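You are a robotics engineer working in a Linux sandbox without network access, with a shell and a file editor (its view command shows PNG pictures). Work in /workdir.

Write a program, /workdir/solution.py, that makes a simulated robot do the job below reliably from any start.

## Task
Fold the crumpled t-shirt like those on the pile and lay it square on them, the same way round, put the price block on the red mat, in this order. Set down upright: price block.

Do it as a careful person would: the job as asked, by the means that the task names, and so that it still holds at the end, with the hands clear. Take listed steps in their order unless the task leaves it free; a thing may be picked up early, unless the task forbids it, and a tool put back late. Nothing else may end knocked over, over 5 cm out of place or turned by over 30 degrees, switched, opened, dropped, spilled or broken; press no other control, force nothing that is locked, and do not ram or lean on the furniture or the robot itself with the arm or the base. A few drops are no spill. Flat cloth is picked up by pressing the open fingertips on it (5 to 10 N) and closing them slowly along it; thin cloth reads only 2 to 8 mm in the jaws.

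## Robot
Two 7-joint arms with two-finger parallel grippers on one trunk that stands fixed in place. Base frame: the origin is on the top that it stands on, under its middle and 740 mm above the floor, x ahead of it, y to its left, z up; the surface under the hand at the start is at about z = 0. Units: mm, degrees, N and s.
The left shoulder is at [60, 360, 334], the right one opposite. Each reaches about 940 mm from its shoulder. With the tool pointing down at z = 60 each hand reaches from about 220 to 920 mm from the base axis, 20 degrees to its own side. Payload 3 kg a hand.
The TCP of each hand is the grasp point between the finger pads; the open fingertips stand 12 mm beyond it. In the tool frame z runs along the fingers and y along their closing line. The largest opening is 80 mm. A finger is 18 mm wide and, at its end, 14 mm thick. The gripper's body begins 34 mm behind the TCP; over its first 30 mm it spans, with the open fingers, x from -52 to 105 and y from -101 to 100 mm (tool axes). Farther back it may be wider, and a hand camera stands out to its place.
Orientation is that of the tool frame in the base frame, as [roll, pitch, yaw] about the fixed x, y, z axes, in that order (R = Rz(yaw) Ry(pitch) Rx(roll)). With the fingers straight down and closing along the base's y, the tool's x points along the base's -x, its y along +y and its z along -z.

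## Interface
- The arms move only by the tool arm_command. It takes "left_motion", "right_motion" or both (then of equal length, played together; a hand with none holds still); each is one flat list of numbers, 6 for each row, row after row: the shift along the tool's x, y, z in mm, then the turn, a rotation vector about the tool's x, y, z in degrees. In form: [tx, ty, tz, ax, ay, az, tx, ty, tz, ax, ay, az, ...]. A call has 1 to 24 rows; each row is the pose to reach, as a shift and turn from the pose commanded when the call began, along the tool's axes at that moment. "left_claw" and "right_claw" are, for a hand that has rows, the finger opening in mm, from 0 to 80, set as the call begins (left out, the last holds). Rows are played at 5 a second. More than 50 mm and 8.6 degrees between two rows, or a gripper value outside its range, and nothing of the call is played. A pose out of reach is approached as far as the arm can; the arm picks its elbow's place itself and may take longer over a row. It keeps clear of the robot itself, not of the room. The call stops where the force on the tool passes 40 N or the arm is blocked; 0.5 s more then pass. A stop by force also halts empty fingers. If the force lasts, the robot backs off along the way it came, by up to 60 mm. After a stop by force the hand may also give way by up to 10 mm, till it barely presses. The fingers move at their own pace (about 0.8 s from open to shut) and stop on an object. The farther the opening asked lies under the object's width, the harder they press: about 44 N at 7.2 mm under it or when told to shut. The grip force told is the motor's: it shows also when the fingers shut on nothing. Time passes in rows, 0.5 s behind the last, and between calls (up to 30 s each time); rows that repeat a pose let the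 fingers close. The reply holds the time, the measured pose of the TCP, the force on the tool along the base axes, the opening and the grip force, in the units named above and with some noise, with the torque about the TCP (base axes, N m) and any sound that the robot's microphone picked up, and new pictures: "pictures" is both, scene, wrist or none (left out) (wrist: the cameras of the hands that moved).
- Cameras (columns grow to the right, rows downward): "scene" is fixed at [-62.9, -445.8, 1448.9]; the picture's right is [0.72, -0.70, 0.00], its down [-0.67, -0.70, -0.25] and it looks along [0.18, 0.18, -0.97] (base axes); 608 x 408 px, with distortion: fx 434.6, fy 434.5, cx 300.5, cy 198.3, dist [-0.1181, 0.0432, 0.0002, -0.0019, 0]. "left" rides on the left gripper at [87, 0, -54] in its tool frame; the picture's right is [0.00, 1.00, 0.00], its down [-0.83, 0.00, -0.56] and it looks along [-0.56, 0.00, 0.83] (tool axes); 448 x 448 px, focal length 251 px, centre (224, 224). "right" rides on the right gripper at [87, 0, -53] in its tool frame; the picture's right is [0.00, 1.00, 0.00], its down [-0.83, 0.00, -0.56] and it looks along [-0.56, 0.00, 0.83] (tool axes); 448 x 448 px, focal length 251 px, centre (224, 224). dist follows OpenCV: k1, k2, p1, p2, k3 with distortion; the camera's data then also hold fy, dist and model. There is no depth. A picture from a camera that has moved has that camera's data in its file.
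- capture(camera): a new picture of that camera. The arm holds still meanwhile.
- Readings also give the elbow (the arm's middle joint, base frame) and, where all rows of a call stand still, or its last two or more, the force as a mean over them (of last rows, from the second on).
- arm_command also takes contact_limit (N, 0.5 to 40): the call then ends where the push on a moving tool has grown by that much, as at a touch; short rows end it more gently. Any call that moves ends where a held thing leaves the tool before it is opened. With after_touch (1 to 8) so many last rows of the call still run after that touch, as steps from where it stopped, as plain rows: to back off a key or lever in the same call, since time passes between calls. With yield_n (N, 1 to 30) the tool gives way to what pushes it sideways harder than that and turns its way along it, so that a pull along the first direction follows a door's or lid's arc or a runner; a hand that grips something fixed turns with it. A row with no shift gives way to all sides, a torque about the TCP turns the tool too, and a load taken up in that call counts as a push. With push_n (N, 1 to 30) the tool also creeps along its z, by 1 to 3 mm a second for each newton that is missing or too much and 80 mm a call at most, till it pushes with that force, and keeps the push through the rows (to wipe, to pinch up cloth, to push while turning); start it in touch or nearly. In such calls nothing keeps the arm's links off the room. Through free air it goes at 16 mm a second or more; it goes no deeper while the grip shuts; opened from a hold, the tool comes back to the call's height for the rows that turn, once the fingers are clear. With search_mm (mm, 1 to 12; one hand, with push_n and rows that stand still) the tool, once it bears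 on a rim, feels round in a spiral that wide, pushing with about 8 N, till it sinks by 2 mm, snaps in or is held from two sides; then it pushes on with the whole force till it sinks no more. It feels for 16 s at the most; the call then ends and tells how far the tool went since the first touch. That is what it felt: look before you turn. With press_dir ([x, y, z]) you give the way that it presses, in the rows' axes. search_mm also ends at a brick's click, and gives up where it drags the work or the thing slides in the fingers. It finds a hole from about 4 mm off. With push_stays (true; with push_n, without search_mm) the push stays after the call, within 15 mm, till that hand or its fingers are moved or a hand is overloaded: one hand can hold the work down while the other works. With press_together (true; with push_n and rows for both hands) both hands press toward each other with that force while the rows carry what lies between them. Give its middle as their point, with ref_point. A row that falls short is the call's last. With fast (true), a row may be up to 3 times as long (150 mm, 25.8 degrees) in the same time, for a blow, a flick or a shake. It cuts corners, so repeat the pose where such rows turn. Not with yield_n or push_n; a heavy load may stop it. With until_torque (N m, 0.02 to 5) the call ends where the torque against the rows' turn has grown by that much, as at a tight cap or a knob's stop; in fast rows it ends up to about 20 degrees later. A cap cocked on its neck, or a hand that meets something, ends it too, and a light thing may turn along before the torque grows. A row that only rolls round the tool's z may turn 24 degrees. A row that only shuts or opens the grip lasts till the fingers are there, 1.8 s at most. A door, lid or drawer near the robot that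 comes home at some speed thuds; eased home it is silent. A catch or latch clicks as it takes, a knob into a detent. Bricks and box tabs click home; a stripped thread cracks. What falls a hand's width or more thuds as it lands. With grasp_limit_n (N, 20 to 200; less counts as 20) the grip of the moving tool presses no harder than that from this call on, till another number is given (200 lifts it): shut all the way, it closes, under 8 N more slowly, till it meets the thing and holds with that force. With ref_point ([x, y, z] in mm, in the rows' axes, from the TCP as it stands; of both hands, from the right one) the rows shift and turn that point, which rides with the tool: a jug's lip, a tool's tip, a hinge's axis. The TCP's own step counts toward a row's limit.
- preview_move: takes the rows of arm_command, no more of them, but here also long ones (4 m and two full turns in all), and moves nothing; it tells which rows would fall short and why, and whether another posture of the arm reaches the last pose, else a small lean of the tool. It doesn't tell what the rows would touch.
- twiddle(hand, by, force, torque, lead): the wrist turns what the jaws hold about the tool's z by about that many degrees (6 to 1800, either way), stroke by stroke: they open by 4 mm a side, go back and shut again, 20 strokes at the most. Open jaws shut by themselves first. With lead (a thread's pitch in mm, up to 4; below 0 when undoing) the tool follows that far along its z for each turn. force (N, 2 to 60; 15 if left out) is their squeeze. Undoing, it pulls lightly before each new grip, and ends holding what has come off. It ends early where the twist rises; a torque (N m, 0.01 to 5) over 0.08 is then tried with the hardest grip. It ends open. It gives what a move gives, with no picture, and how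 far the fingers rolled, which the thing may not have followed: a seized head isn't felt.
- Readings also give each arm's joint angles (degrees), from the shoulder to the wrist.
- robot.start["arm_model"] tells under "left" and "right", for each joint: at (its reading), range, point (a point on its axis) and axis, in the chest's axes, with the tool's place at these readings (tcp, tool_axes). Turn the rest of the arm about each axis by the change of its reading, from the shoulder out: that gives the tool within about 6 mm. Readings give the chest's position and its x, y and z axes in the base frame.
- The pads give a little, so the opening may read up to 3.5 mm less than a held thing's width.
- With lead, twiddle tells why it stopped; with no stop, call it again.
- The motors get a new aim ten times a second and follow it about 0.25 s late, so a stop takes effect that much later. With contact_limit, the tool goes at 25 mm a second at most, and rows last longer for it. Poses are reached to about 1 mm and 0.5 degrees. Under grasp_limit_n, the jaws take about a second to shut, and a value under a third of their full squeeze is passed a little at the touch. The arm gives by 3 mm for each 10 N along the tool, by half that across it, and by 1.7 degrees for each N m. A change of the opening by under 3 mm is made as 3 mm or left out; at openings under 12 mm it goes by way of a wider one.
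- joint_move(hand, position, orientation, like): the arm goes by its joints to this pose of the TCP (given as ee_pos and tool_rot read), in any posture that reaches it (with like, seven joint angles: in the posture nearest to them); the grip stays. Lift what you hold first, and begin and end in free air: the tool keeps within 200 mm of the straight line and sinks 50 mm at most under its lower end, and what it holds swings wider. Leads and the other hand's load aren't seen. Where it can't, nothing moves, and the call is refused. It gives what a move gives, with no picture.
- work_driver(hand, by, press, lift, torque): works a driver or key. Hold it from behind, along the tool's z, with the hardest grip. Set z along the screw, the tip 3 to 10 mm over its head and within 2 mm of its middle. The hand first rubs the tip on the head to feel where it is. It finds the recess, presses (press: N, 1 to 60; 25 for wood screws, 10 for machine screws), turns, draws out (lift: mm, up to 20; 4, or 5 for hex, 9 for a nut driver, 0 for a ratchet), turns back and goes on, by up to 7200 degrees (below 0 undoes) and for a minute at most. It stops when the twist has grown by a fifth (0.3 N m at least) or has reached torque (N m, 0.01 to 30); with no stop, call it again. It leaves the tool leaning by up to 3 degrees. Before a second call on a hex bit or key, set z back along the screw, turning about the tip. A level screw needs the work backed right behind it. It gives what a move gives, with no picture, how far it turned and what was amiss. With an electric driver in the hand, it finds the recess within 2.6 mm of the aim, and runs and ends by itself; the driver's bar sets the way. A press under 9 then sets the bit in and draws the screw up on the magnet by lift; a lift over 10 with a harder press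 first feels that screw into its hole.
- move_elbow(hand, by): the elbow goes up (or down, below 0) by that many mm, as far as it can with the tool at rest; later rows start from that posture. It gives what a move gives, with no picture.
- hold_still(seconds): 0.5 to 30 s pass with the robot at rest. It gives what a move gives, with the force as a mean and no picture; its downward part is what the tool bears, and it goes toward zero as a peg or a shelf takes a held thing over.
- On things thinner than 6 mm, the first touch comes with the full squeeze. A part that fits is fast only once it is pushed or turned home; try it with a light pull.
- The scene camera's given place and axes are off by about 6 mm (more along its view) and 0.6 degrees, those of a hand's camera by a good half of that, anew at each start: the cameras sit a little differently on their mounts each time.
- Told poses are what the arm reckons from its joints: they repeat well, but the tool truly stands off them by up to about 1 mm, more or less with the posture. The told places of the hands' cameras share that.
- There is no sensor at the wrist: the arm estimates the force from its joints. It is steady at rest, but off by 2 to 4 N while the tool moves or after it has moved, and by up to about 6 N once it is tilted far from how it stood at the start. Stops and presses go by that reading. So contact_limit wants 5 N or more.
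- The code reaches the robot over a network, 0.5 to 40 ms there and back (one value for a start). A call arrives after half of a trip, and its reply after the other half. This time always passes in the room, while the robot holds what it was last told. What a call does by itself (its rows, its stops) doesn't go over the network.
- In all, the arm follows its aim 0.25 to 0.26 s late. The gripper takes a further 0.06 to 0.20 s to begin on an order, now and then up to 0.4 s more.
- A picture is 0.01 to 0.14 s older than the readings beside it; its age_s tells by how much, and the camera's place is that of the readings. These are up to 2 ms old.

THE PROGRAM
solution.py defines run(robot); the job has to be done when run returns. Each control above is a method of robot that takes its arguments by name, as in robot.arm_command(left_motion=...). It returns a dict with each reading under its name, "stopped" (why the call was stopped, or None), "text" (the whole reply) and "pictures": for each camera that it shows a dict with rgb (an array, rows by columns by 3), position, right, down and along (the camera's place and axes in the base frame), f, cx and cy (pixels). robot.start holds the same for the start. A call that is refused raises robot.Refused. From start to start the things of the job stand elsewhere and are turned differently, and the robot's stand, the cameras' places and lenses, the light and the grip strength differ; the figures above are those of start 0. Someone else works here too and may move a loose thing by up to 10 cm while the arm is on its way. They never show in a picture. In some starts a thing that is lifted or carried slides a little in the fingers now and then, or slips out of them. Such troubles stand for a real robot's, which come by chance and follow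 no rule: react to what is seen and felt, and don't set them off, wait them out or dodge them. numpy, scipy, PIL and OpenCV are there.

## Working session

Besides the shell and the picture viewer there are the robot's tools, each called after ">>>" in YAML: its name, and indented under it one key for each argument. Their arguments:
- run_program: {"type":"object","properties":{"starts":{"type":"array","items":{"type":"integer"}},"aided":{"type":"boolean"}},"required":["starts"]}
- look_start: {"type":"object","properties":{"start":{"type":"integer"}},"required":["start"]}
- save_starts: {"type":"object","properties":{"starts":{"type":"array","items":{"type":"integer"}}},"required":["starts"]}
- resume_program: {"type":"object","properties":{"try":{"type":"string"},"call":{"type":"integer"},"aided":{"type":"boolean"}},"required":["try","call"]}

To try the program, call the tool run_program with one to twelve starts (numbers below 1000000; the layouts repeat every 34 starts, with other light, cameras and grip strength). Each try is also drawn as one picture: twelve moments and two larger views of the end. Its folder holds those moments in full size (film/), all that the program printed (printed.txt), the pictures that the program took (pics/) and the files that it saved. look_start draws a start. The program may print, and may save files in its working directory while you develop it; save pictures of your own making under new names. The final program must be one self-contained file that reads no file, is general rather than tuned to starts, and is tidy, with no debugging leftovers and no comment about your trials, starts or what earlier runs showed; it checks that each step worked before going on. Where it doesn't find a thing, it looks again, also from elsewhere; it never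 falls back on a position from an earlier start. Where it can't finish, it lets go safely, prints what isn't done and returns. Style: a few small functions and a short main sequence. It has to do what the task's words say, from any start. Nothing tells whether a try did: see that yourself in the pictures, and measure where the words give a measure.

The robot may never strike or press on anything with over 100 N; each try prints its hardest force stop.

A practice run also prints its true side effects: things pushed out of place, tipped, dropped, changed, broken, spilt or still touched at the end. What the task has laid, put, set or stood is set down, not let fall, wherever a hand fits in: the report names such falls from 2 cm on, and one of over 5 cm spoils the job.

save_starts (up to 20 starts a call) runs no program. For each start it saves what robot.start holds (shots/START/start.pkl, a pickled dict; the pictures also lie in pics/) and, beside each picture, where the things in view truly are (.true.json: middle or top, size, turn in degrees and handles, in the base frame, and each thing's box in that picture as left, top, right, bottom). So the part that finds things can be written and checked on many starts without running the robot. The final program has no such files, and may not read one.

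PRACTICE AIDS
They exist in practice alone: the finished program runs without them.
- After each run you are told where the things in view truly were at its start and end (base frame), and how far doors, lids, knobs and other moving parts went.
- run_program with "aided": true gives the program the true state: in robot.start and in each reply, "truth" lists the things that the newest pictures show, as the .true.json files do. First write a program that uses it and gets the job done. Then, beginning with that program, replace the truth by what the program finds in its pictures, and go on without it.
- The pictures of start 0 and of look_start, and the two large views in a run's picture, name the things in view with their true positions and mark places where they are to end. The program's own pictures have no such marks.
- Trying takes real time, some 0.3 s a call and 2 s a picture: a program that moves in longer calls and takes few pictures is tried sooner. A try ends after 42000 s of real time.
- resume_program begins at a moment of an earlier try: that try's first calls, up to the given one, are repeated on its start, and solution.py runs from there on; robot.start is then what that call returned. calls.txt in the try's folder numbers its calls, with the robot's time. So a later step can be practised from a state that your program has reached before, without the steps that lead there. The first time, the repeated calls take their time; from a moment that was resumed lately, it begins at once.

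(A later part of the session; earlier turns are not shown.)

>>> run_program:
  starts: [5,24,9,12,33,7,27,2]
  aided: true

```text
start 5: the program ran to its end; ended at 239 s after 121 calls; force stops 1, the hardest at 52 N; side effects: none; picture: runs/043_start5/film.png
truly, at the start (base frame, mm): yellow t-shirt middle [196.0, 23.0, 28.0], its own corners (two of the hem, then the upper outer ends) [[261.0, 25.0, 2.0], [208.0, 99.0, 2.0], [171.0, 116.0, 1.0], [262.0, -42.0, 1.0]], the middle of its top edge [94.0, 13.0, 2.0], 20% lying open; price block middle [390.0, 743.0, 17.0], turned -70.0 degrees; red mat top [375.0, 575.0, 3.0], turned 90.0 degrees; folded yellow t-shirt middle [158.0, 601.0, 31.0], turned 113.0 degrees; folded yellow t-shirt middle [150.0, 594.0, 10.0], turned 110.0 degrees
truly, at the end (base frame, mm): yellow t-shirt middle [328.0, 377.0, 13.0], its own corners (two of the hem, then the upper outer ends) [[248.0, 312.0, 14.0], [236.0, 377.0, 10.0], [311.0, 331.0, 13.0], [335.0, 412.0, 5.0]], the middle of its top edge [231.0, 318.0, 23.0], 28% lying open; price block middle [390.0, 743.0, 17.0], turned -70.0 degrees; red mat top [375.0, 575.0, 3.0], turned 90.0 degrees
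Stopped, because an arm did not get there: stopped in row 6 (left hand): the force on the tool passed its limit at 52 N (the readings are from after the stop); the commanded pose is now the measured one. Not done: lay it square on the pile; put the price block on the red mat.

start 24: the program ran to its end; ended at 245 s after 118 calls; force stops 0; side effects: none; picture: runs/043_start24/film.png
truly, at the start (base frame, mm): yellow t-shirt middle [170.0, 127.0, 28.0], its own corners (two of the hem, then the upper outer ends) [[235.0, 119.0, 2.0], [195.0, 201.0, 2.0], [160.0, 223.0, 1.0], [226.0, 52.0, 1.0]], the middle of its top edge [69.0, 133.0, 2.0], 21% lying open; price block middle [386.0, 724.0, 17.0], turned 60.0 degrees; red mat top [375.0, 575.0, 3.0], turned 90.0 degrees; folded yellow t-shirt middle [148.0, 555.0, 31.0], turned 88.0 degrees; folded yellow t-shirt middle [138.0, 554.0, 10.0], turned 86.0 degrees
truly, at the end (base frame, mm): yellow t-shirt middle [437.0, 346.0, 7.0], its own corners (two of the hem, then the upper outer ends) [[344.0, 319.0, 20.0], [352.0, 373.0, 9.0], [470.0, 463.0, 1.0], [466.0, 259.0, 9.0]], the middle of its top edge [346.0, 326.0, 39.0], 26% lying open; price block middle [386.0, 724.0, 17.0], turned 60.0 degrees; red mat top [375.0, 575.0, 3.0], turned 90.0 degrees
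Stopped, because no print shows on the folded shirt. Not done: lay it square on the pile; put the price block on the red mat.

start 9: the program ran to its end; ended at 241 s after 129 calls; force stops 0; side effects: none; picture: runs/043_start9/film.png
truly, at the start (base frame, mm): yellow t-shirt middle [288.0, -385.0, 28.0], its own corners (two of the hem, then the upper outer ends) [[343.0, -421.0, 2.0], [342.0, -329.0, 2.0], [321.0, -294.0, 1.0], [306.0, -477.0, 1.0]], the middle of its top edge [199.0, -336.0, 2.0], 21% lying open; price block middle [453.0, 296.0, 17.0], turned 5.0 degrees; red mat top [425.0, 125.0, 3.0], turned 90.0 degrees
truly, at the end (base frame, mm): yellow t-shirt middle [311.0, -305.0, 12.0], its own corners (two of the hem, then the upper outer ends) [[441.0, -482.0, 2.0], [458.0, -169.0, 5.0], [273.0, -78.0, 13.0], [249.0, -526.0, 5.0]], the middle of its top edge [236.0, -284.0, 2.0], 53% lying open; price block middle [453.0, 296.0, 17.0], turned 5.0 degrees; red mat top [425.0, 125.0, 3.0], turned 90.0 degrees
Stopped, because the step "lay flat" does not come out right. Not done: fold the shirt; lay it square on the pile; put the price block on the red mat.

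start 12: the program ran to its end; ended at 252 s after 118 calls; force stops 0; side effects: none; picture: runs/043_start12/film.png
truly, at the start (base frame, mm): yellow t-shirt middle [315.0, -203.0, 28.0], its own corners (two of the hem, then the upper outer ends) [[366.0, -245.0, 2.0], [375.0, -153.0, 2.0], [358.0, -116.0, 1.0], [322.0, -296.0, 1.0]], the middle of its top edge [232.0, -144.0, 2.0], 20% lying open; price block middle [436.0, 358.0, 17.0], turned -60.0 degrees; red mat top [425.0, 225.0, 3.0], turned 90.0 degrees; folded yellow t-shirt middle [273.0, 151.0, 31.0], turned 83.0 degrees
truly, at the end (base frame, mm): yellow t-shirt middle [307.0, -311.0, 11.0], its own corners (two of the hem, then the upper outer ends) [[431.0, -492.0, 2.0], [462.0, -178.0, 9.0], [265.0, -68.0, 1.0], [266.0, -533.0, 13.0]], the middle of its top edge [261.0, -275.0, 2.0], 54% lying open; price block middle [436.0, 358.0, 17.0], turned -60.0 degrees; red mat top [425.0, 225.0, 3.0], turned 90.0 degrees
Stopped, because the step "lay flat" does not come out right. Not done: fold the shirt; lay it square on the pile; put the price block on the red mat.

start 33: the program ran to its end; ended at 185 s after 95 calls; force stops 0; side effects: shop shirt is still touched; pressed on back wall south with the arm or base; picture: runs/043_start33/film.png
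truly, at the start (base frame, mm): yellow t-shirt middle [303.0, 66.0, 28.0], its own corners (two of the hem, then the upper outer ends) [[358.0, 30.0, 2.0], [357.0, 122.0, 2.0], [336.0, 157.0, 1.0], [320.0, -26.0, 1.0]], the middle of its top edge [214.0, 116.0, 2.0], 20% lying open; price block middle [331.0, 747.0, 17.0], turned 28.0 degrees; red mat top [425.0, 525.0, 3.0], turned 90.0 degrees; folded yellow t-shirt middle [204.0, 548.0, 31.0], turned 111.0 degrees; folded yellow t-shirt middle [196.0, 540.0, 10.0], turned 109.0 degrees
truly, at the end (base frame, mm): yellow t-shirt middle [244.0, -23.0, 7.0], its own corners (two of the hem, then the upper outer ends) [[476.0, -20.0, 3.0], [388.0, 169.0, 2.0], [69.0, 145.0, 14.0], [228.0, -173.0, 1.0]], the middle of its top edge [58.0, -112.0, 9.0], 85% lying open
Stopped, because the step "lay flat" does not come out right. Not done: fold the shirt; lay it square on the pile; put the price block on the red mat.

start 7: the program ran to its end; ended at 182 s after 101 calls; force stops 0; side effects: shop shirt is still touched; picture: runs/043_start7/film.png
truly, at the start (base frame, mm): yellow t-shirt middle [161.0, 88.0, 28.0], its own corners (two of the hem, then the upper outer ends) [[226.0, 78.0, 2.0], [187.0, 161.0, 2.0], [154.0, 184.0, 1.0], [215.0, 12.0, 1.0]], the middle of its top edge [60.0, 97.0, 2.0], 20% lying open; price block middle [374.0, 684.0, 17.0], turned -89.0 degrees; red mat top [375.0, 575.0, 3.0], turned 90.0 degrees; folded yellow t-shirt middle [145.0, 568.0, 31.0], turned 72.0 degrees; folded yellow t-shirt middle [136.0, 566.0, 10.0], turned 70.0 degrees
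truly, at the end (base frame, mm): yellow t-shirt middle [274.0, 10.0, 5.0], its own corners (two of the hem, then the upper outer ends) [[54.0, -150.0, 17.0], [55.0, 157.0, 10.0], [389.0, 238.0, 11.0], [333.0, -178.0, 8.0]], the middle of its top edge [477.0, 11.0, 2.0], 94% lying open
Stopped, because the step "fold side" does not come out right. Not done: fold the shirt; lay it square on the pile; put the price block on the red mat.

start 27: the program ran to its end; ended at 218 s after 98 calls; force stops 0; side effects: none; picture: runs/043_start27/film.png
truly, at the start (base frame, mm): yellow t-shirt middle [168.0, 60.0, 28.0], its own corners (two of the hem, then the upper outer ends) [[224.0, 27.0, 2.0], [218.0, 119.0, 2.0], [195.0, 152.0, 1.0], [190.0, -31.0, 1.0]], the middle of its top edge [76.0, 104.0, 2.0], 21% lying open; price block middle [345.0, 818.0, 17.0], turned -127.0 degrees; red mat top [325.0, 575.0, 3.0], turned 90.0 degrees; folded yellow t-shirt middle [127.0, 640.0, 31.0], turned 101.0 degrees; folded yellow t-shirt middle [116.0, 628.0, 10.0], turned 99.0 degrees
truly, at the end (base frame, mm): yellow t-shirt middle [289.0, 5.0, 0.0], its own corners (two of the hem, then the upper outer ends) [[68.0, -155.0, 10.0], [66.0, 159.0, 9.0], [425.0, 183.0, 19.0], [424.0, -190.0, 5.0]], the middle of its top edge [436.0, 11.0, -61.0], 89% lying open; price block middle [345.0, 818.0, 17.0], turned -127.0 degrees; red mat top [325.0, 575.0, 3.0], turned 90.0 degrees
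Stopped, because the step "lay flat" does not come out right. Not done: fold the shirt; lay it square on the pile; put the price block on the red mat.

start 2: the program ran to its end; ended at 269 s after 144 calls; force stops 0; side effects: none; picture: runs/043_start2/film.png
truly, at the start (base frame, mm): yellow t-shirt middle [143.0, 95.0, 28.0], its own corners (two of the hem, then the upper outer ends) [[208.0, 103.0, 2.0], [148.0, 172.0, 2.0], [109.0, 186.0, 1.0], [215.0, 36.0, 1.0]], the middle of its top edge [43.0, 75.0, 2.0], 21% lying open; price block middle [382.0, 768.0, 17.0], turned 27.0 degrees; red mat top [375.0, 575.0, 3.0], turned 90.0 degrees; folded yellow t-shirt middle [61.0, 572.0, 31.0], turned 77.0 degrees; folded yellow t-shirt middle [51.0, 573.0, 10.0], turned 74.0 degrees
truly, at the end (base frame, mm): yellow t-shirt middle [178.0, 567.0, 40.0], its own corners (two of the hem, then the upper outer ends) [[199.0, 576.0, 9.0], [260.0, 632.0, 15.0], [239.0, 598.0, 7.0], [130.0, 482.0, 46.0]], the middle of its top edge [12.0, 589.0, 43.0], 29% lying open; price block middle [382.0, 768.0, 17.0], turned 27.0 degrees; red mat top [375.0, 575.0, 3.0], turned 90.0 degrees
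Stopped, because no print shows on the folded shirt. Not done: lay it square on the pile; put the price block on the red mat.
```

```bash
cd /workdir && ls && ls dev tmp && ls -d runs/* 2>/dev/null | tail -20; wc -l dev/*.py
```

```text
__pycache__
dev
dev_023
dev_029
dev_031
dev_039
pics
runs
shots
solution.py
start0
tmp
dev:
a_geo.py
b_see.py
c_steps.py
h_log.py
kin.py
main.py
mk.sh
model.py
old
r0.py
r1.py
r2.py
r3.py
r4.py
r5.py
r6.py
r7.py
r7lib.py
r8.py
r9.py

tmp:
a.jpg
a1.jpg
a2.jpg
c1.py
fin.py
foot.py
k1.py
k2.py
k3.py
k4.py
k5.py
k6.py
k7.py
k8.py
k9.py
l1.py
l2.py
last.sh
lay.py
lg.sh
looks.py
m0.jpg
m1.jpg
m2.jpg
m2.py
mont.py
p1.py
pin.py
rays.py
rect.py
rv.py
s0.py
s1.py
s2.py
s3.py
sc.py
t1.py
t2.py
t3.py
v.jpg
v1.jpg
w1.py
w2.py
wall.py
runs/040_start9
runs/041_start9
runs/042_start17
runs/042_start2
runs/042_start24
runs/042_start27
runs/042_start31
runs/042_start32
runs/042_start33
runs/042_start5
runs/042_start6
runs/042_start7
runs/043_start12
runs/043_start2
runs/043_start24
runs/043_start27
runs/043_start33
runs/043_start5
runs/043_start7
runs/043_start9
  334 dev/a_geo.py
  130 dev/b_see.py
  526 dev/c_steps.py
   43 dev/h_log.py
   38 dev/kin.py
   21 dev/main.py
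    1 dev/model.py
   39 dev/r0.py
   17 dev/r1.py
   28 dev/r2.py
   19 dev/r3.py
   11 dev/r4.py
    6 dev/r5.py
   32 dev/r6.py
    3 dev/r7.py
   41 dev/r7lib.py
   19 dev/r8.py
   19 dev/r9.py
 1327 total
```

```bash
cd /workdir && cat dev/a_geo.py
```

```text
"""Fold the crumpled t-shirt, lay it on the pile, and put the price block on the red mat.

A station holds a pose for one hand or both. A hand's pose is (x, y, z, yaw, lean x, lean y): yaw is the heading that its camera looks toward,
the jaws close across it, and the fingers lean from straight down by so many degrees toward x and y.
"""
from contextlib import suppress
from itertools import permutations, product

import cv2
import numpy as np
from numpy.linalg import norm
from scipy import ndimage
from scipy.optimize import least_squares
from scipy.spatial.transform import Rotation

HANDS = ('left', 'right')
SIDE = {'left': 1, 'right': -1}
SHOULDER = {hand: np.array([60.0, 360.0 * SIDE[hand]]) for hand in HANDS}
POLE = np.zeros(2)      # the camera pole on the robot's trunk
TIP = 12                # mm from the TCP to the fingertips
UPPER, FORE = 326.6, 392.8          # lengths of the upper arm and the forearm
KINKS = (14.6, 12.1)                # how far each of them is cranked, in degrees
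# The joint angles to keep within; the second keeps the elbows from reaching far behind the robot.
JOINTS = np.array([(-150, 150), (-52, 90), (-1, 1), (60, 164), (-1, 1), (-20, 170), (-200, 110)]).T
# Balls that enclose a hand, in its tool frame, and the radii of these and of the balls on the wrist and forearm.
HAND = np.array([(0, -68, -67), (0, 68, -67), (82, 0, -60), (0, 0, -67), (0, 0, -135), (0, 0, -215)])
RADII = np.array([40, 40, 35, 42, 52, 62, 62, 55, 58, 66, 80])
AHEAD = 675             # no part of an arm goes farther ahead than this
PADS = np.array([0, 31.5, 104.9])           # the finger pads' place before a rightly mounted hand camera
FINGER_ROW = 284        # the hand's own fingers fill a wrist picture from this row on
# The feet of the pole and of the arms, as circles.
FEET = [((0, 0), 50)] + [((x, y * side), radius) for x, y, radius in ((60, 360, 73), (60, 435, 18), (-20, 360, 84)) for side in (1, -1)]
# Colours, as lowest hue, highest hue and least saturation.
YELLOW, PRINT, WOOD, RED = (36, 65, 0.42), (150, 215, 0.2), (14, 35, 0.22), (345, 372, 0.4)
BLOCK, MAT = (60, 30, 34), (110, 75, 3)     # length, width and height


class Failed(Exception):
    """A step did not work."""


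# ---------------------------------------------------------------- geometry

def way(angle):
    return np.array([np.cos(np.radians(angle)), np.sin(np.radians(angle))])


def heading(vector):
    return np.degrees(np.arctan2(vector[1], vector[0]))


def wrap(angle):
    return (angle + 180) % 360 - 180


class Frame:
    """Axes on the table: s runs toward the heading `angle`, t to the left of it."""

    def __init__(self, origin, angle):
        self.origin, self.angle = np.array(origin, float), angle
        self.axes = np.array([way(angle), way(angle + 90)])

    def at(self, s, t=0.0):
        return self.origin + np.array([s, t]) @ self.axes

    def of(self, points):
        return (points - self.origin) @ self.axes.T


def rotation(pose):
    upright = Rotation.from_euler('xz', pose[..., [3, 3]] * [0, 1] + 180, degrees=True)
    return Rotation.from_rotvec(pose[..., [5, 4, 4]] * [1, -1, 0], degrees=True) * upright


def raised(station, by):
    return {hand: pose + [0, 0, by, 0, 0, 0] for hand, pose in station.items()}


def apart(a, b):
    """How far two poses are apart, counted in steps of 12 mm or 4 degrees."""
    return max(norm(a[:3] - b[:3]) / 12, np.degrees((rotation(a).inv() * rotation(b)).magnitude()) / 4)


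def wrist_turn(hand, xy, yaw):
    """The yaw equal to `yaw` that lies nearest the middle of the wrist's range at xy."""
    middle = heading(xy - SHOULDER[hand]) - 45 * SIDE[hand]
    return middle + wrap(yaw - middle)


def ring(point, centre, least, most=np.inf):
    """The nearest place to `point` that is between least and most from `centre`."""
    distance = norm(point - centre) + 1e-9
    return centre + (point - centre) * np.clip(distance, least, most) / distance


def skeleton(hand, poses):
    """For each pose, roughly: the joint angles with the elbow straight up, and the middles of the arm's balls."""
    tool, shoulder = rotation(poses).as_matrix(), np.r_[SHOULDER[hand], 334]
    balls = poses[:, None, :3] + HAND @ tool.transpose(0, 2, 1)
    top = poses[:, :3] - 207 * tool[:, :, 2] - shoulder
    turn = heading(top.T)
    pitch = heading([-tool[:, 2, 2], (tool[:, :2, 2].T * way(turn)).sum(axis=0)])
    wrist = np.array([norm(top[:, :2], axis=1), top[:, 2]]) - 88 * way(pitch)
    reach = np.clip(norm(wrist, axis=0), 100, 719)
    lift = heading(wrist) + np.degrees(np.arccos((UPPER ** 2 + reach ** 2 - FORE ** 2) / (2 * UPPER * reach)))
    bend = np.degrees(np.arccos((reach ** 2 - UPPER ** 2 - FORE ** 2) / (2 * UPPER * FORE))) + sum(KINKS)
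    tilt, elbow = 90 - KINKS[0] - lift, UPPER * way(lift)
    arm = []
    for part, inward in ((0, 0), (0.05, 70), (0.3, 35), (0.6, 0), (1, 0)):
        out, up = wrist + part * (elbow - wrist)
        arm.append(shoulder + np.r_[out * way(turn) + inward * way(turn - 90 * SIDE[hand]), [up]].T)
    joints = [-SIDE[hand] * turn, tilt, 0 * turn, bend, 0 * turn, 180 - pitch - tilt - bend, SIDE[hand] * (poses[:, 3] - turn)]
    return np.transpose(joints), np.hstack([balls, np.stack(arm, axis=1)])


def faults(poses):
    """For rows of poses: how far, in mm, the arms would pass each of their limits or cut into each other or what is round them."""
    parts, bodies = [], []
    for hand, rows in poses.items():
        joints, balls = skeleton(hand, np.atleast_2d(rows))
        parts += [2.5 * abs(joints - np.clip(joints, *JOINTS)), 3 * (RADII + 15 - balls[..., 2]), 3 * (RADII + balls[..., 0] - AHEAD),
                  RADII + 35 - norm(balls[..., :2] - POLE, axis=-1)]
        parts += [np.minimum(RADII + (80 if owner == hand else 94) - norm(balls[..., :2] - foot, axis=-1), 430 - balls[..., 2])
                  for owner, foot in SHOULDER.items()]
        bodies.append(balls)
    if len(bodies) == 2:
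        parts.append((RADII[:, None] + RADII + 35 - norm(bodies[0][:, :, None] - bodies[1][:, None], axis=-1)).max(axis=2))
    return np.maximum(np.hstack(parts), 0)


def strain(poses):
    return norm(faults(poses), axis=1).max()


def eased(stations, level=0):
    """The stations with the hands leaned as little and as evenly as frees them of strain.

    At the first `level` stations no lean along a closing line is added, so that both fingertips still reach the table.
    """
    plain = np.array([list(station.values()) for station in stations])
    axes = np.stack([way(plain[..., 3] + quarter) for quarter in (0, 90)])
    axes[1, :, :level] = 0

    def posed(leans):
        added = np.einsum('...sha,axsh->...shx', leans, axes)
        return plain + np.concatenate([np.zeros(added.shape[:-1] + (4,)), added], axis=-1)

    def misfits(rows):
        leans = rows.reshape(len(rows), len(plain), -1, 2)
        poses = posed(leans).reshape(-1, *plain.shape[1:])
        parts = faults(dict(zip(stations[0], poses.transpose(1, 0, 2)))), leans * [0.5, 1.2], np.diff(leans, axis=1)
        return np.hstack([part.reshape(len(rows), -1) for part in parts])

    size = 2 * plain[..., 0].size
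    best = least_squares(lambda x: misfits(x[None])[0], np.zeros(size), lambda x: (misfits(x + np.eye(size)) - misfits(x[None])).T,
                         bounds=(-42, 42), x_scale=10, ftol=0.003, max_nfev=15).x
    return [dict(zip(stations[0], poses)) for poses in posed(best.reshape(len(plain), -1, 2))]


def leaned(station):
    return eased([station])[0]


def divided(stations, step):
    """Rows through the stations (each a pose for every hand), at most `step` mm and 8 degrees apart."""
    rows = []
    for a, b in zip(stations, stations[1:]):
        count = max(max(norm(b[h][:3] - a[h][:3]) / step, norm(b[h][3:] - a[h][3:]) / 7.5, 1) for h in b)
        count = int(np.ceil(count))
        rows += [{h: a[h] + (b[h] - a[h]) * i / count for h in b} for i in range(1, count + 1)]
    return rows


def swing(hand, start, goal):
    """Poses on the way that a hand takes round its shoulder when the arm goes by its joints."""
    ends = [pose[:2] - SHOULDER[hand] for pose in (start, goal)]
    poses = np.linspace(start, goal, 16)
    poses[:, :2] = SHOULDER[hand] + (np.linspace(*map(norm, ends), 16) * way(np.linspace(*map(heading, ends), 16))).T
    return poses


def rest(hand):
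    return np.array([330, 640 * SIDE[hand], 480, -90 * SIDE[hand], 0, 15 * SIDE[hand]], float)


def over(station, by=100):
    """The station raised, its hands drawn away from each other, from the pole and from the other arm's foot."""
    station = raised(station, by)
    middle, spread = np.mean([pose[:2] for pose in station.values()], axis=0), 100 * (len(station) - 1)
    for _, (hand, pose) in product(range(3), station.items()):
        pose[:2] = ring(ring(ring(pose[:2], middle, spread), SHOULDER[hand] * [1, -1], 260), POLE, 215)
    return leaned(station)


# ---------------------------------------------------------------- the arms

class Arms:
    def __init__(self, robot):
        self.robot, self.reading, self.claws = robot, robot.start, {}
        self.mounts = {hand: mount_error(robot.start['pictures'][hand]) for hand in HANDS}

    def shots(self, hands=HANDS):
        """A picture from each of the hands, with its camera's place put right."""
        pictures = [self.robot.capture(camera=hand)['pictures'][hand] for hand in hands]
        return [{**p, 'position': p['position'] + self.mounts[hand] @ np.array([p['right'], p['down'], p['along']])}
                for hand, p in zip(hands, pictures)]

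    def pose(self, hand):
        turn = Rotation.from_euler('xyz', self.reading[hand + '_tool_rot'], degrees=True)
        fingers = turn.apply([0, 0, 1])
        lean = way(heading(fingers)) * np.degrees(np.arccos(np.clip(-fingers[2], -1, 1)))
        upright = Rotation.from_rotvec([-lean[1], lean[0], 0], degrees=True) * turn
        place = np.array(self.reading[hand + '_ee_pos'], float)
        return np.r_[place, wrist_turn(hand, place[:2], heading(upright.apply([-1, 0, 0]))), lean]

    def poses(self, hands=HANDS):
        return {hand: self.pose(hand) for hand in hands}

    def opening(self, hand):
        return self.reading[hand + '_opening']

    def holds(self, hand):
        return self.claws.get(hand + '_claw') == 0 and self.opening(hand) > 1.2

    def motions(self, rows):
        """The rows as arm_command takes them: shifts and turns along the tools' present axes."""
        result = {}
        for hand, now in self.poses(rows[0]).items():
            back = rotation(now).inv()
            shifts = back.apply([row[hand][:3] - now[:3] for row in rows])
            turns = np.array([(back * rotation(row[hand])).as_rotvec(degrees=True) for row in rows])
            for last, turn in zip(turns, turns[1:]):
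                if norm(turn - last) > 180:
                    turn -= 360 * turn / norm(turn)
            result[hand + '_motion'] = np.hstack([shifts, turns]).ravel().tolist()
        return result

    def can(self, stations):
        some = [stations[i] for i in np.unique(np.linspace(0, len(stations) - 1, 24).round().astype(int))]
        return 'short' not in self.robot.preview_move(**self.motions(some))['text']

    def play(self, rows, claw=None, **options):
        """Play the rows; tell whether the hands got to the last one."""
        claws = {} if claw is None else {
            hand + '_claw': float(min(width, 80)) for hand, width in zip(rows[0], np.broadcast_to(claw, len(rows[0])))}
        self.claws.update(claws)
        for first in range(0, len(rows), 24):
            part = rows[first:first + 24]
            self.reading = self.robot.arm_command(**self.motions(part), **claws, **options)
            if self.reading['stopped'] or any(apart(self.pose(h), pose) > 1 for h, pose in part[-1].items()):
                return False
        return True

    def move(self, stations, step=45, **options):
        if not self.play(divided([self.poses(stations[0])] + stations, step), **options):
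            raise Failed('an arm did not get there: %s' % (self.reading['stopped'] or 'out of reach'))

    def travel(self, goal):
        """Take the hands to the goal one at a time, by their joints. One that has no goal, or is in the way, goes to rest."""
        goal = {hand: goal.get(hand, rest(hand)) for hand in HANDS}
        orders = [[(a, first), (b, second), (b, goal[b]), (a, goal[a])] for a, b in permutations(HANDS)
                  for first, second in ((goal[a], goal[b]), (rest(a), goal[b]), (rest(a), rest(b)))]
        for order in sorted(orders, key=self.crowding):
            with suppress(self.robot.Refused):
                if all(self.reach(hand, pose) for hand, pose in order):
                    return
        raise Failed('there is no free way for the arms')

    def draw_in(self):
        """Bring a hand that is far out in toward its shoulder, so that it sweeps no wide arc."""
        for hand, pose in self.poses().items():
            if norm(pose[:2] - SHOULDER[hand]) > 480:
                with suppress(self.robot.Refused):
                    self.reach(hand, np.r_[ring(pose[:2], SHOULDER[hand], 0, 430), max(pose[2], 400), pose[3], 0, 0])

    def crowding(self, order):
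        now, total = self.poses(), 0
        for hand, pose in order:
            if abs(pose - now[hand]).max() > 3:
                total += 5 + strain({**{h: np.tile(p, (16, 1)) for h, p in now.items()}, hand: swing(hand, now[hand], pose)})
            now[hand] = pose
        return total

    def reach(self, hand, pose):
        if abs(pose - self.pose(hand)).max() > 3:
            self.reading = self.robot.joint_move(
                hand=hand, position=pose[:3].tolist(), orientation=rotation(pose).as_euler('xyz', degrees=True).tolist(),
                like=skeleton(hand, pose[None])[0][0].tolist())
        return abs(pose - self.pose(hand)).max() < 8

    def jaws(self, hands, width, **options):
        self.play([self.poses(hands)], claw=width, **options)

    def let_go(self):
        """Lower what a hand still holds until it touches, open the jaws and lift the hands."""
        holding = list(filter(self.holds, HANDS))
        for z, options in ((140, {}), (20, {'contact_limit': 8})) if holding else ():
            now = self.poses(holding)
            low = leaned({hand: np.r_[pose[:2], min(pose[2], z), pose[3:]] for hand, pose in now.items()})
            self.play(divided([now, low], 30), **options)
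        self.jaws(HANDS, 80)
        now = {hand: pose for hand, pose in self.poses().items() if pose[2] < 200}
        if now:
            self.play(divided([now, over(now)], 35))

    def start_on(self, ways):
        """Hover over the start of the easiest of the ways that the arms can follow, and return its stations."""
        for _, stations in sorted(ways, key=lambda option: option[0])[:4]:
            with suppress(Failed):
                self.travel(over(stations[0]))
                if self.can(stations + [over(stations[-1])]):
                    return stations
        raise Failed('the arms cannot reach there')


def ways_along(tracks, level=1):
    """The ways to share out tracks among the hands; each is a measure of its effort and a list of stations.

    A track is a list of (x, y, z, closing direction, lean toward it). At its first `level` points both fingertips touch down.
    """
    options = []
    for hands, flips in product(permutations(HANDS, len(tracks)), product((90, -90), repeat=len(tracks))):
        yaws = [wrist_turn(h, t[0][:2], t[0][3] + flip) - t[0][3] for h, t, flip in zip(hands, tracks, flips)]
        stations = eased([{h: np.r_[p[:3], p[3] + yaw, p[4] * way(p[3])] for h, p, yaw in zip(hands, points, yaws)}
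                          for points in zip(*tracks)], level)
        rows = divided([over(stations[0])] + stations + [over(stations[-1])], 30)
        rows = {hand: np.array([row[hand] for row in rows]) for hand in hands}
        worst = strain(rows)
        effort = worst + sum(norm(stations[0][h][4:]) + norm(rows[h][:, 4:], axis=1).max()
                             + 0.04 * norm(rows[h][0, :2] - SHOULDER[h]) for h in hands) / 2
        options.append((effort, worst, stations, (hands[0][0], flips)))
    options.sort(key=lambda option: option[0])
    log('  ways', [(o[3], round(o[0]), round(o[1])) for o in options[:3]])
    return [(effort, stations) for effort, worst, stations, _ in options if worst < 60]
```

```bash
cd /workdir && cat dev/b_see.py
```

```text
# ---------------------------------------------------------------- seeing

def balanced(picture):
    """The picture's colours as floats, with the grey of the table made neutral."""
    rgb = picture['rgb'].astype(np.float32) + 1
    grey = rgb[:FINGER_ROW][(rgb.min(2) > 0.75 * rgb.max(2))[:FINGER_ROW]]
    white = np.median(grey, axis=0) if len(grey) > 2000 else np.ones(3, np.float32)
    return rgb * (white.mean() / white / 256)


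def project(picture, points):
    offset = points - np.array(picture['position'])
    depth = np.maximum(offset @ np.array(picture['along']), 1e-3)
    return [(picture['f'] * (offset @ np.array(picture[axis])) / depth + picture[centre]).astype(np.float32)
            for axis, centre in (('right', 'cx'), ('down', 'cy'))]


def mount_error(picture):
    """How far a hand's camera sits from its told place, along its own axes, going by the pads of the open jaws."""
    light = np.log(5 + cv2.GaussianBlur(picture['rgb'].astype(np.float32).mean(axis=2), None, 0.8))
    pads = []
    for half in (light, light[:, ::-1]):
        tip, face = np.clip(-np.gradient(half, axis=0), -0.2, 0.2), np.clip(np.gradient(half, axis=1), -0.2, 0.2)
        fit = sum(tip[282:322, 105 - k:150 - k] + face[283 + k:323 + k, 105:150] for k in range(10, 27))
        pads.append(np.add(np.unravel_index(cv2.GaussianBlur(fit, None, 1).argmax(), fit.shape), (282, 105)) - 223.5)
    (row_a, column_a), (row_b, column_b) = pads
    seen = np.array([column_a - column_b, row_a + row_b, 2 * picture['f']]) * 40 / -(column_a + column_b)
    return (PADS - seen) * (norm(PADS - seen) < 12)


class Plan:
    """Wrist pictures laid flat on a grid round `centre`, each cell from the camera that sees it most steeply."""

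    def __init__(self, pictures, centre, half, cell=2.0, z=3.0):
        self.cell, self.pictures = cell, pictures
        axes = [np.arange(-extent, extent, cell) for extent in np.broadcast_to(half, 2)]
        self.xy = np.stack(np.meshgrid(*axes, indexing='ij'), axis=-1) + centre
        self.rgb, least = np.zeros(self.xy.shape[:2] + (3,), np.float32), np.full(self.xy.shape[:2], np.inf)
        for picture in pictures:
            rgb, seen = self.laid(picture, balanced(picture), z)
            slant = norm(self.xy - picture['position'][:2], axis=2) / picture['position'][2]
            better = seen & (slant < least)
            self.rgb[better], least[better] = rgb[better], slant[better]
        self.seen = np.isfinite(least)
        self.hue, self.saturation, self.value = cv2.split(cv2.cvtColor(self.rgb, cv2.COLOR_RGB2HSV))

    def laid(self, picture, image, z):
        u, v = project(picture, np.dstack([self.xy, np.broadcast_to(z, self.xy.shape[:2])]))
        return cv2.remap(image, u, v, cv2.INTER_LINEAR), (u > 0) & (u < image.shape[1] - 1) & (v > 0) & (v < FINGER_ROW)

    def colour(self, low, high, saturation):
        return ((self.hue - low) % 360 < high - low) & (self.saturation > saturation) & (self.value > 0.05)

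    def printed(self):
        return self.colour(*PRINT)

    def cloth(self):
        yellow = self.colour(*YELLOW)
        near = ndimage.distance_transform_edt(~yellow) * self.cell < 25
        return ndimage.binary_fill_holes(ndimage.binary_closing(yellow | (self.printed() & near)))

    def blobs(self, mask, least):
        """The mask's connected parts of at least `least` square mm, largest first."""
        labels, count = ndimage.label(ndimage.binary_opening(mask))
        parts = sorted((labels == k for k in range(1, count + 1)), key=np.sum, reverse=True)
        return [part for part in parts if part.sum() * self.cell ** 2 >= least]

    def nearest(self, mask, place, least):
        """The part of the mask, of at least `least` square mm, whose middle is nearest to `place`."""
        parts = self.blobs(mask, least)
        if not parts:
            raise Failed('it is not where it was seen before')
        return min(parts, key=lambda part: norm(self.xy[part].mean(axis=0) - place))

    def heights(self, top=90):
        """The height of every cell, from the parallax between the first two pictures."""
        greys = [np.log(balanced(picture)[:, :, :2].mean(axis=2)) for picture in self.pictures[:2]]
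        fine = [np.tanh(12 * (cv2.GaussianBlur(g, None, 0.7) - cv2.GaussianBlur(g, None, 3))) for g in greys]
        levels, window, scores = np.arange(-6.0, top, 1.5), 5 / self.cell, []
        for z in levels:
            a, b = (self.laid(picture, image, z)[0] for picture, image in zip(self.pictures, fine))
            ab, aa, bb = (cv2.GaussianBlur(term, None, window) for term in (a * b, a * a, b * b))
            scores.append(ab / np.sqrt(aa * bb + 1e-6))
        return ndimage.median_filter(levels[np.argmax(scores, axis=0)], 3)

    def lobes(self, mask):
        """The parts that stick out of the mask's rounded bulk."""
        core = ndimage.distance_transform_edt(mask) * self.cell >= 50
        beyond = ndimage.distance_transform_edt(~core) * self.cell - 50
        return [(part, self.xy[part & (beyond > beyond[part].max() / 2)].mean(axis=0))
                for part in self.blobs(mask & (beyond > 4), 300)]


def front_edge(pictures):
    """How far ahead the table ends: where the colour changes most along a line across it."""
    plan = Plan(pictures, (530, 0), (210, 200), z=0)
    steps = norm(np.median(np.diff(np.log(cv2.GaussianBlur(plan.rgb, None, 1) + 0.02), axis=0), axis=1), axis=1)
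    log('front', [(plan.xy[i, 0, 0] + 1, round(float(steps[i]), 3)) for i in np.argsort(-steps) if steps[i] == steps[max(0, i - 6):i + 7].max()][:3])
    return plan.xy[steps.argmax(), 0, 0] + 1


def box(points):
    """The smallest rectangle round the points: a frame at its middle along its longer side, its length and width."""
    centre, size, angle = cv2.minAreaRect(points.astype(np.float32))
    return Frame(centre, angle + 90 * (size[1] > size[0])), max(size), min(size)


def hem_frame(points, angle, depth, cell=2.0):
    """A frame in the middle of the cloth's square end, facing about `angle`; its width, and how square it is."""
    best = None
    for turn in np.arange(-40, 40.5, 0.5):
        frame = Frame((0, 0), angle + turn)
        st = frame.of(points)
        start = np.partition(st[:, 0], 20)[20]
        across = st[st[:, 0] < start + depth, 1]
        low, high = np.percentile(across, [0.3, 99.7])
        fill = len(across) * cell ** 2 / (depth * (high - low + 2 * cell))
        if best is None or fill > best[2]:
            best = Frame(frame.at(start, (low + high) / 2), frame.angle), high - low + 2 * cell, fill
    return best


def edge(st, along, at, sign, band=10):
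    """How far the points st reach toward `sign` across the axis `along`, at the place `at` on that axis."""
    near = st[abs(st[:, along] - at) < band, 1 - along]
    if not len(near):
        raise Failed('the shirt does not lie as expected')
    return sign * (np.percentile(sign * near, 99.5) + 1)
```

```bash
cd /workdir && sed -n 1,270p dev/c_steps.py
```

```text
# ---------------------------------------------------------------- looking round

def nearer(place):
    return 'left' if place[1] > 0 else 'right'


def look(arms, centre, apart=150, z=400):
    """A picture from each hand of the table round `centre`."""
    arms.travel(leaned({h: np.r_[centre + [0, apart * SIDE[h]], z, -90 * SIDE[h], 0, 8 * SIDE[h]] for h in HANDS}))
    return arms.shots()


def overhead(arms, centre, z=290, sides=(-40, 40)):
    """Pictures from side by side, straight above `centre`, by the nearer hand."""
    hand = nearer(centre)
    out = heading(way(heading(centre - SHOULDER[hand])) + way(heading(centre - POLE)))
    pictures = []
    for side in sides:
        xy = Frame(centre, out).at(34, side)
        arms.travel(leaned({hand: np.r_[xy, z, wrist_turn(hand, xy, out), -16 * way(out)]}))
        pictures += arms.shots([hand])
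    return pictures


def survey(arms, attempt=0):
    """A coarse plan of all the table. Each further attempt sees it from other places."""
    ahead = (0, 70, -70)[attempt % 3]
    arms.travel({hand: rest(hand) + [ahead, 0, 0, 0, 0, 0] for hand in HANDS})
    return Plan(arms.shots() + look(arms, np.array([330 + ahead, 0]), 230, 450), (300, 0), (400, 920), cell=4, z=20)


class Folded(Frame):
    """A folded shirt: a frame at its middle that faces its collar, its length, width and the height of its top."""

    def __init__(self, plan, mask, top):
        frame, *size = box(plan.xy[mask])
        marks = plan.xy[mask & plan.printed()]
        if len(marks) * plan.cell ** 2 < 500:
            raise Failed('no print shows on the folded shirt')
        quarter = round(wrap(heading(frame.origin - marks.mean(axis=0)) - frame.angle) / 90)
        super().__init__(frame.origin, wrap(frame.angle + 90 * quarter))
        self.length, self.width = np.roll(size, quarter)
        self.top = top

    def gap(self, points):
        """How far the points are from the shirt."""
        return norm(np.maximum(abs(self.of(points)) - np.array([self.length, self.width]) / 2, 0), axis=-1)


def measure_folded(arms, centre, beside=None):
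    """Measure the folded shirt near `centre`, from right above it. `beside` is a pile that is no part of it."""
    def found(plan):
        return plan.nearest(plan.cloth() & (beside.gap(plan.xy) > 10 if beside else True), centre, 15000)

    for _ in range(3):
        pictures = overhead(arms, centre, 330)
        plan = Plan(pictures, centre, 230, z=40)
        top = np.median(plan.heights(110)[found(plan)])
        plan = Plan(pictures, centre, 230, z=top - 8)
        shirt = Folded(plan, found(plan), top)
        if norm(shirt.origin - centre) < 45:
            break
        centre = shirt.origin
    log('folded', show(shirt))
    return shirt


class Site:
    """The pile, the middle of the heap, the table's front edge, the floor to open the shirt out on and the bench to fold it at."""

    def __init__(self, arms):
        for attempt in range(3):
            plan = survey(arms, attempt)
            blobs = plan.blobs(plan.cloth(), 15000)
            if len(blobs) > 1:
                break
        else:
            raise Failed('the pile and the shirt are not both in sight')
        blobs.sort(key=lambda blob: -(blob & plan.printed()).sum() * (blob.sum() / np.prod(box(plan.xy[blob])[1:])) ** 4)
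        self.front = front_edge(plan.pictures[2:])
        self.heap = plan.xy[max(blobs[1:], key=np.sum)].mean(axis=0)
        self.pile = measure_folded(arms, plan.xy[blobs[0]].mean(axis=0))
        self.blocks = [plan.xy[blob].mean(axis=0) for blob in self.sighted(plan, WOOD, BLOCK)[:1]]
        self.bench = min(BENCHES, key=lambda bench: (abs(bench.of(self.pile.origin)[1]) < 280 or bench.origin[0] > self.front,
                                                     abs(wrap(bench.angle - self.pile.angle)) < 90))
        self.floor = Frame((min(330, self.front - 70), self.bench.at(80)[1]), 180 * round(self.bench.angle / 180))
        log('site', self.front, self.heap.round(), show(self.bench), np.round(self.blocks).tolist(), {h: m.round(1).tolist() for h, m in arms.mounts.items()})

    def sighted(self, plan, colour, size):
        """The patches on the table that may be a thing of this colour and size, those nearest to the pile first."""
        gap, area = self.pile.gap(plan.xy), size[0] * size[1]
        blobs = plan.blobs(plan.colour(*colour) & (gap > 12) & (plan.xy[..., 0] < self.front + 10), area / 4)
        return sorted((blob for blob in blobs if blob.sum() * plan.cell ** 2 < 4 * area), key=lambda blob: gap[blob].mean())


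def outline(arms, site):
    """The points of the table that the shirt covers."""
    middle = site.bench.at(200)
    plan = Plan(look(arms, middle), middle, 380)
    return plan.xy[plan.nearest(plan.cloth() & (site.pile.gap(plan.xy) > 25), middle, 15000)]


# ---------------------------------------------------------------- handling cloth

def point(xy, z, closing, tilt=0):
    return np.r_[xy, z, closing, tilt]


def pressing(pose, width):
    """The pose at the height where the fingertips, `width` apart, press on cloth that lies on the table."""
    corners = rotation(pose).apply(list(product((-9, 9), (-14 - width / 2, 14 + width / 2), [TIP])))
    return np.r_[pose[:2], 1.8 - corners[:, 2].min(), pose[3:]]


def pinch(arms, station, width, shift=(0, 0)):
    """Press the open fingertips on the cloth and close them; the hands move by `shift` meanwhile."""
    low = {hand: pressing(pose, width) for hand, pose in station.items()}
    arms.move([raised(low, by) for by in (50, 20, 5, 4, 3, 2, 1, 0)], 30, claw=width)
    for eased_by in (0, 3, 6):
        shut = {hand: pose + np.r_[shift, eased_by, 0, 0, 0] for hand, pose in low.items()}
        if arms.play(divided([arms.poses(low), shut], 12) + [shut] * 2, claw=0):
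            break
    check_hold(arms, low)


def check_hold(arms, hands):
    if not all(map(arms.holds, hands)):
        raise Failed('it is not in the jaws')


def release(arms, hands, slack, wipe=()):
    """Loosen the jaws by `slack`, draw them along the stations `wipe` so that the cloth slides out, and take them away."""
    way_out = [arms.poses(hands), *wipe]
    clear = raised(way_out[-1], 25)
    arms.play(way_out[:1] * 3 + divided(way_out + [clear], 15), claw=[slack + 2 * arms.opening(hand) for hand in way_out[0]])
    arms.play([clear] * 2 + divided([clear, over(clear, 80)], 35), claw=80)


def lead(arms, tracks, width, step, slack, wipe=0):
    """Pinch the cloth at the tracks' first points, take it along them and let go before their last `wipe` points."""
    stations = arms.start_on(ways_along(tracks))
    held = len(stations) - wipe
    pinch(arms, stations[0], width, way(tracks[0][0][3]) * width / 2)
    arms.move(stations[1:held], step)
    check_hold(arms, stations[0])
    release(arms, stations[0], slack, stations[held:])


def press_along(arms, ways):
    """Press the open fingertips on the cloth and slide it along the table."""
    stations = arms.start_on(ways)
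    arms.move([raised(stations[0], 20), stations[0]], 30, claw=80)
    arms.play(stations[:1] * 8, push_n=10)
    low = arms.poses(stations[0])
    arms.move([{h: np.r_[pose[:2], low[h][2], pose[3:]] for h, pose in station.items()} for station in stations[1:]], 25, push_n=10)
    arms.move([raised(arms.poses(low), 30), over(arms.poses(low), 80)], 30)


def turn_over(start, end, inward, heights, apex):
    """A track that takes an edge from `start` over to `end`."""
    return [point(start + (end - start) * (1 - np.cos(np.pi * k)) / 2, np.interp(k, (0, 1), heights) + apex * np.sin(np.pi * k), inward)
            for k in np.linspace(0, 1, 7)[1:]]


def until(done, step, arms, site, points, *more):
    """Do a step on the shirt, look at it, and do the step again while its outline is not as it should be."""
    for _ in range(4):
        try:
            step(arms, site, points, *more)
        except Failed as failure:
            log('FAILED', step.__name__, failure)
            arms.let_go()
        points = outline(arms, site)
        if done(site, points, *more):
            return points
        log('NOT DONE', step.__name__)
    raise Failed('the step "%s" does not come out right' % step.__name__.replace('_', ' '))


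# ---------------------------------------------------------------- spreading the shirt

# Places to fold at: each frame stands at the hem's middle and faces the collar.
BENCHES = [Frame((595, 0), 180), Frame((58, 0), 0), Frame((185, -335), 33), Frame((185, 335), -33)]


def heap_lobes(arms, place):
    """The heap's middle and the tips of what sticks out of it, the large and flat ones first."""
    for _ in range(3):
        plan = Plan(overhead(arms, place), place, 230, z=10)
        heap = plan.nearest(plan.cloth(), place, 12000)
        place, last = plan.xy[heap].mean(axis=0), place
        if norm(place - last) < 45:
            break
    heights = plan.heights()
    lobes = sorted(plan.lobes(heap), key=lambda lobe: -lobe[0].sum() / (max(np.median(heights[lobe[0]]), 15) + 10))
    log('lobes', place.round(), [(tip.round().tolist(), int(part.sum() * 4), float(np.median(heights[part]))) for part, tip in lobes])
    if len(lobes) < 2:
        raise Failed('no cuffs show on the heap')
    return place, lobes


def bring_heap(arms, site):
    """Slide the heap to the floor, its collar to the back of that frame. Returns where the left and right cuff then are."""
    heap, lobes = heap_lobes(arms, site.heap)
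    collar, *cuffs = [tip for _, tip in sorted(lobes[:3], key=lambda lobe: -lobe[0].sum())]
    if len(cuffs) < 2:
        raise Failed('the cuffs do not both show')
    now = Frame(np.mean(cuffs, axis=0), heading(cuffs[0] - cuffs[1]) - 90)
    now = Frame(now.origin, now.angle + 180 * (now.of(collar)[0] > 0))
    goal = Frame(site.floor.origin, now.angle + wrap(site.floor.angle - now.angle))
    track = [point(heap, 30, now.angle), point(heap, 36, now.angle), point(goal.at(*now.of(heap)), 36, goal.angle)]
    stations = arms.start_on(ways_along([track]))
    arms.move(stations[:1], 30, claw=80)
    arms.jaws(stations[0], 0)
    check_hold(arms, stations[0])
    arms.move(stations[1:])
    release(arms, stations[0], 80)
    site.heap = goal.at(*now.of(heap))
    return [goal.at(0, side * norm(cuffs[0] - cuffs[1]) / 2) for side in (1, -1)]


def open_out(arms, site, points, cuffs):
    """Hang the shirt by its cuffs, pull it wide and lay it down hem first, toward the robot."""
    floor = site.floor
    if np.ptp(floor.of(points)[:, 1]) < 330:
        tips = [tip for _, tip in heap_lobes(arms, points.mean(axis=0))[1]]
        left, right = (min(tips, key=lambda tip: norm(tip - cuff)) for cuff in cuffs)
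    else:
        left, right = (points[np.argsort(-side * floor.of(points)[:, 1])[:60]].mean(axis=0) for side in (1, -1))
    if norm(left - right) < 140:
        raise Failed('the cuffs do not both show')
    angle, start = floor.angle + wrap(heading(left - right) - 90 - floor.angle), min(470, site.front - 10)
    hang = [(45, 420, 200), (0, 330, 235), (15, 305, 235), (55, 265, 235), (120, 187, 235), (185, 110, 225), (190, 60, 190)]
    tracks = [[point(cuff + 4 * side * way(angle + 90), z, angle) for z in (20, 150)]
              + [point([start - back, floor.at(0, side * t)[1]], z, floor.angle) for back, z, t in hang]
              for cuff, side in ((left, 1), (right, -1))]
    stations = arms.start_on(ways_along(tracks))

    def wider(station, by):
        return {hand: pose + [0, by * SIDE[hand], 0, 0, 0, 0] for hand, pose in station.items()}

    pinch(arms, stations[0], 60)
    arms.move(stations[1:4])
    arms.play([wider(stations[3], by) for by in range(3, 19, 3)], contact_limit=5)
    check_hold(arms, HANDS)
    gained = arms.pose('left')[1] - stations[3]['left'][1]
    arms.move([wider(station, gained - 6) for station in stations[3:]])
    release(arms, HANDS, 54)


def hem_of(site, points):
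    """The frame, width and squareness of the hem, whether it lies toward the table's front or at the bench."""
    ends = [hem_frame(points, angle, 80) for angle in (180, site.bench.angle)]
    return max(ends, key=lambda end: end[2] - abs(end[1] / site.pile.width - 1.72))


def hem_shows(site, points, *_):
    hem, width, fill = hem_of(site, points)
    log('hem', show(hem), round(width), round(fill, 3))
    return width > 1.5 * site.pile.width and fill > 0.85


def lay_flat(arms, site, points):
    """Hang the shirt by its hem and lay it down collar first, its hem at the bench's origin."""
    bench, (hem, width, _) = site.bench, hem_of(site, points)
    alike = np.sign(way(bench.angle - hem.angle)[0])
    lay = [(470, 430), (435, 402), (330, 330), (210, 210), (150, 150), (90, 90), (45, 48), (25, 27)]
    tracks, closing = [], hem.angle + wrap(2 * (bench.angle - hem.angle)) / 2
```

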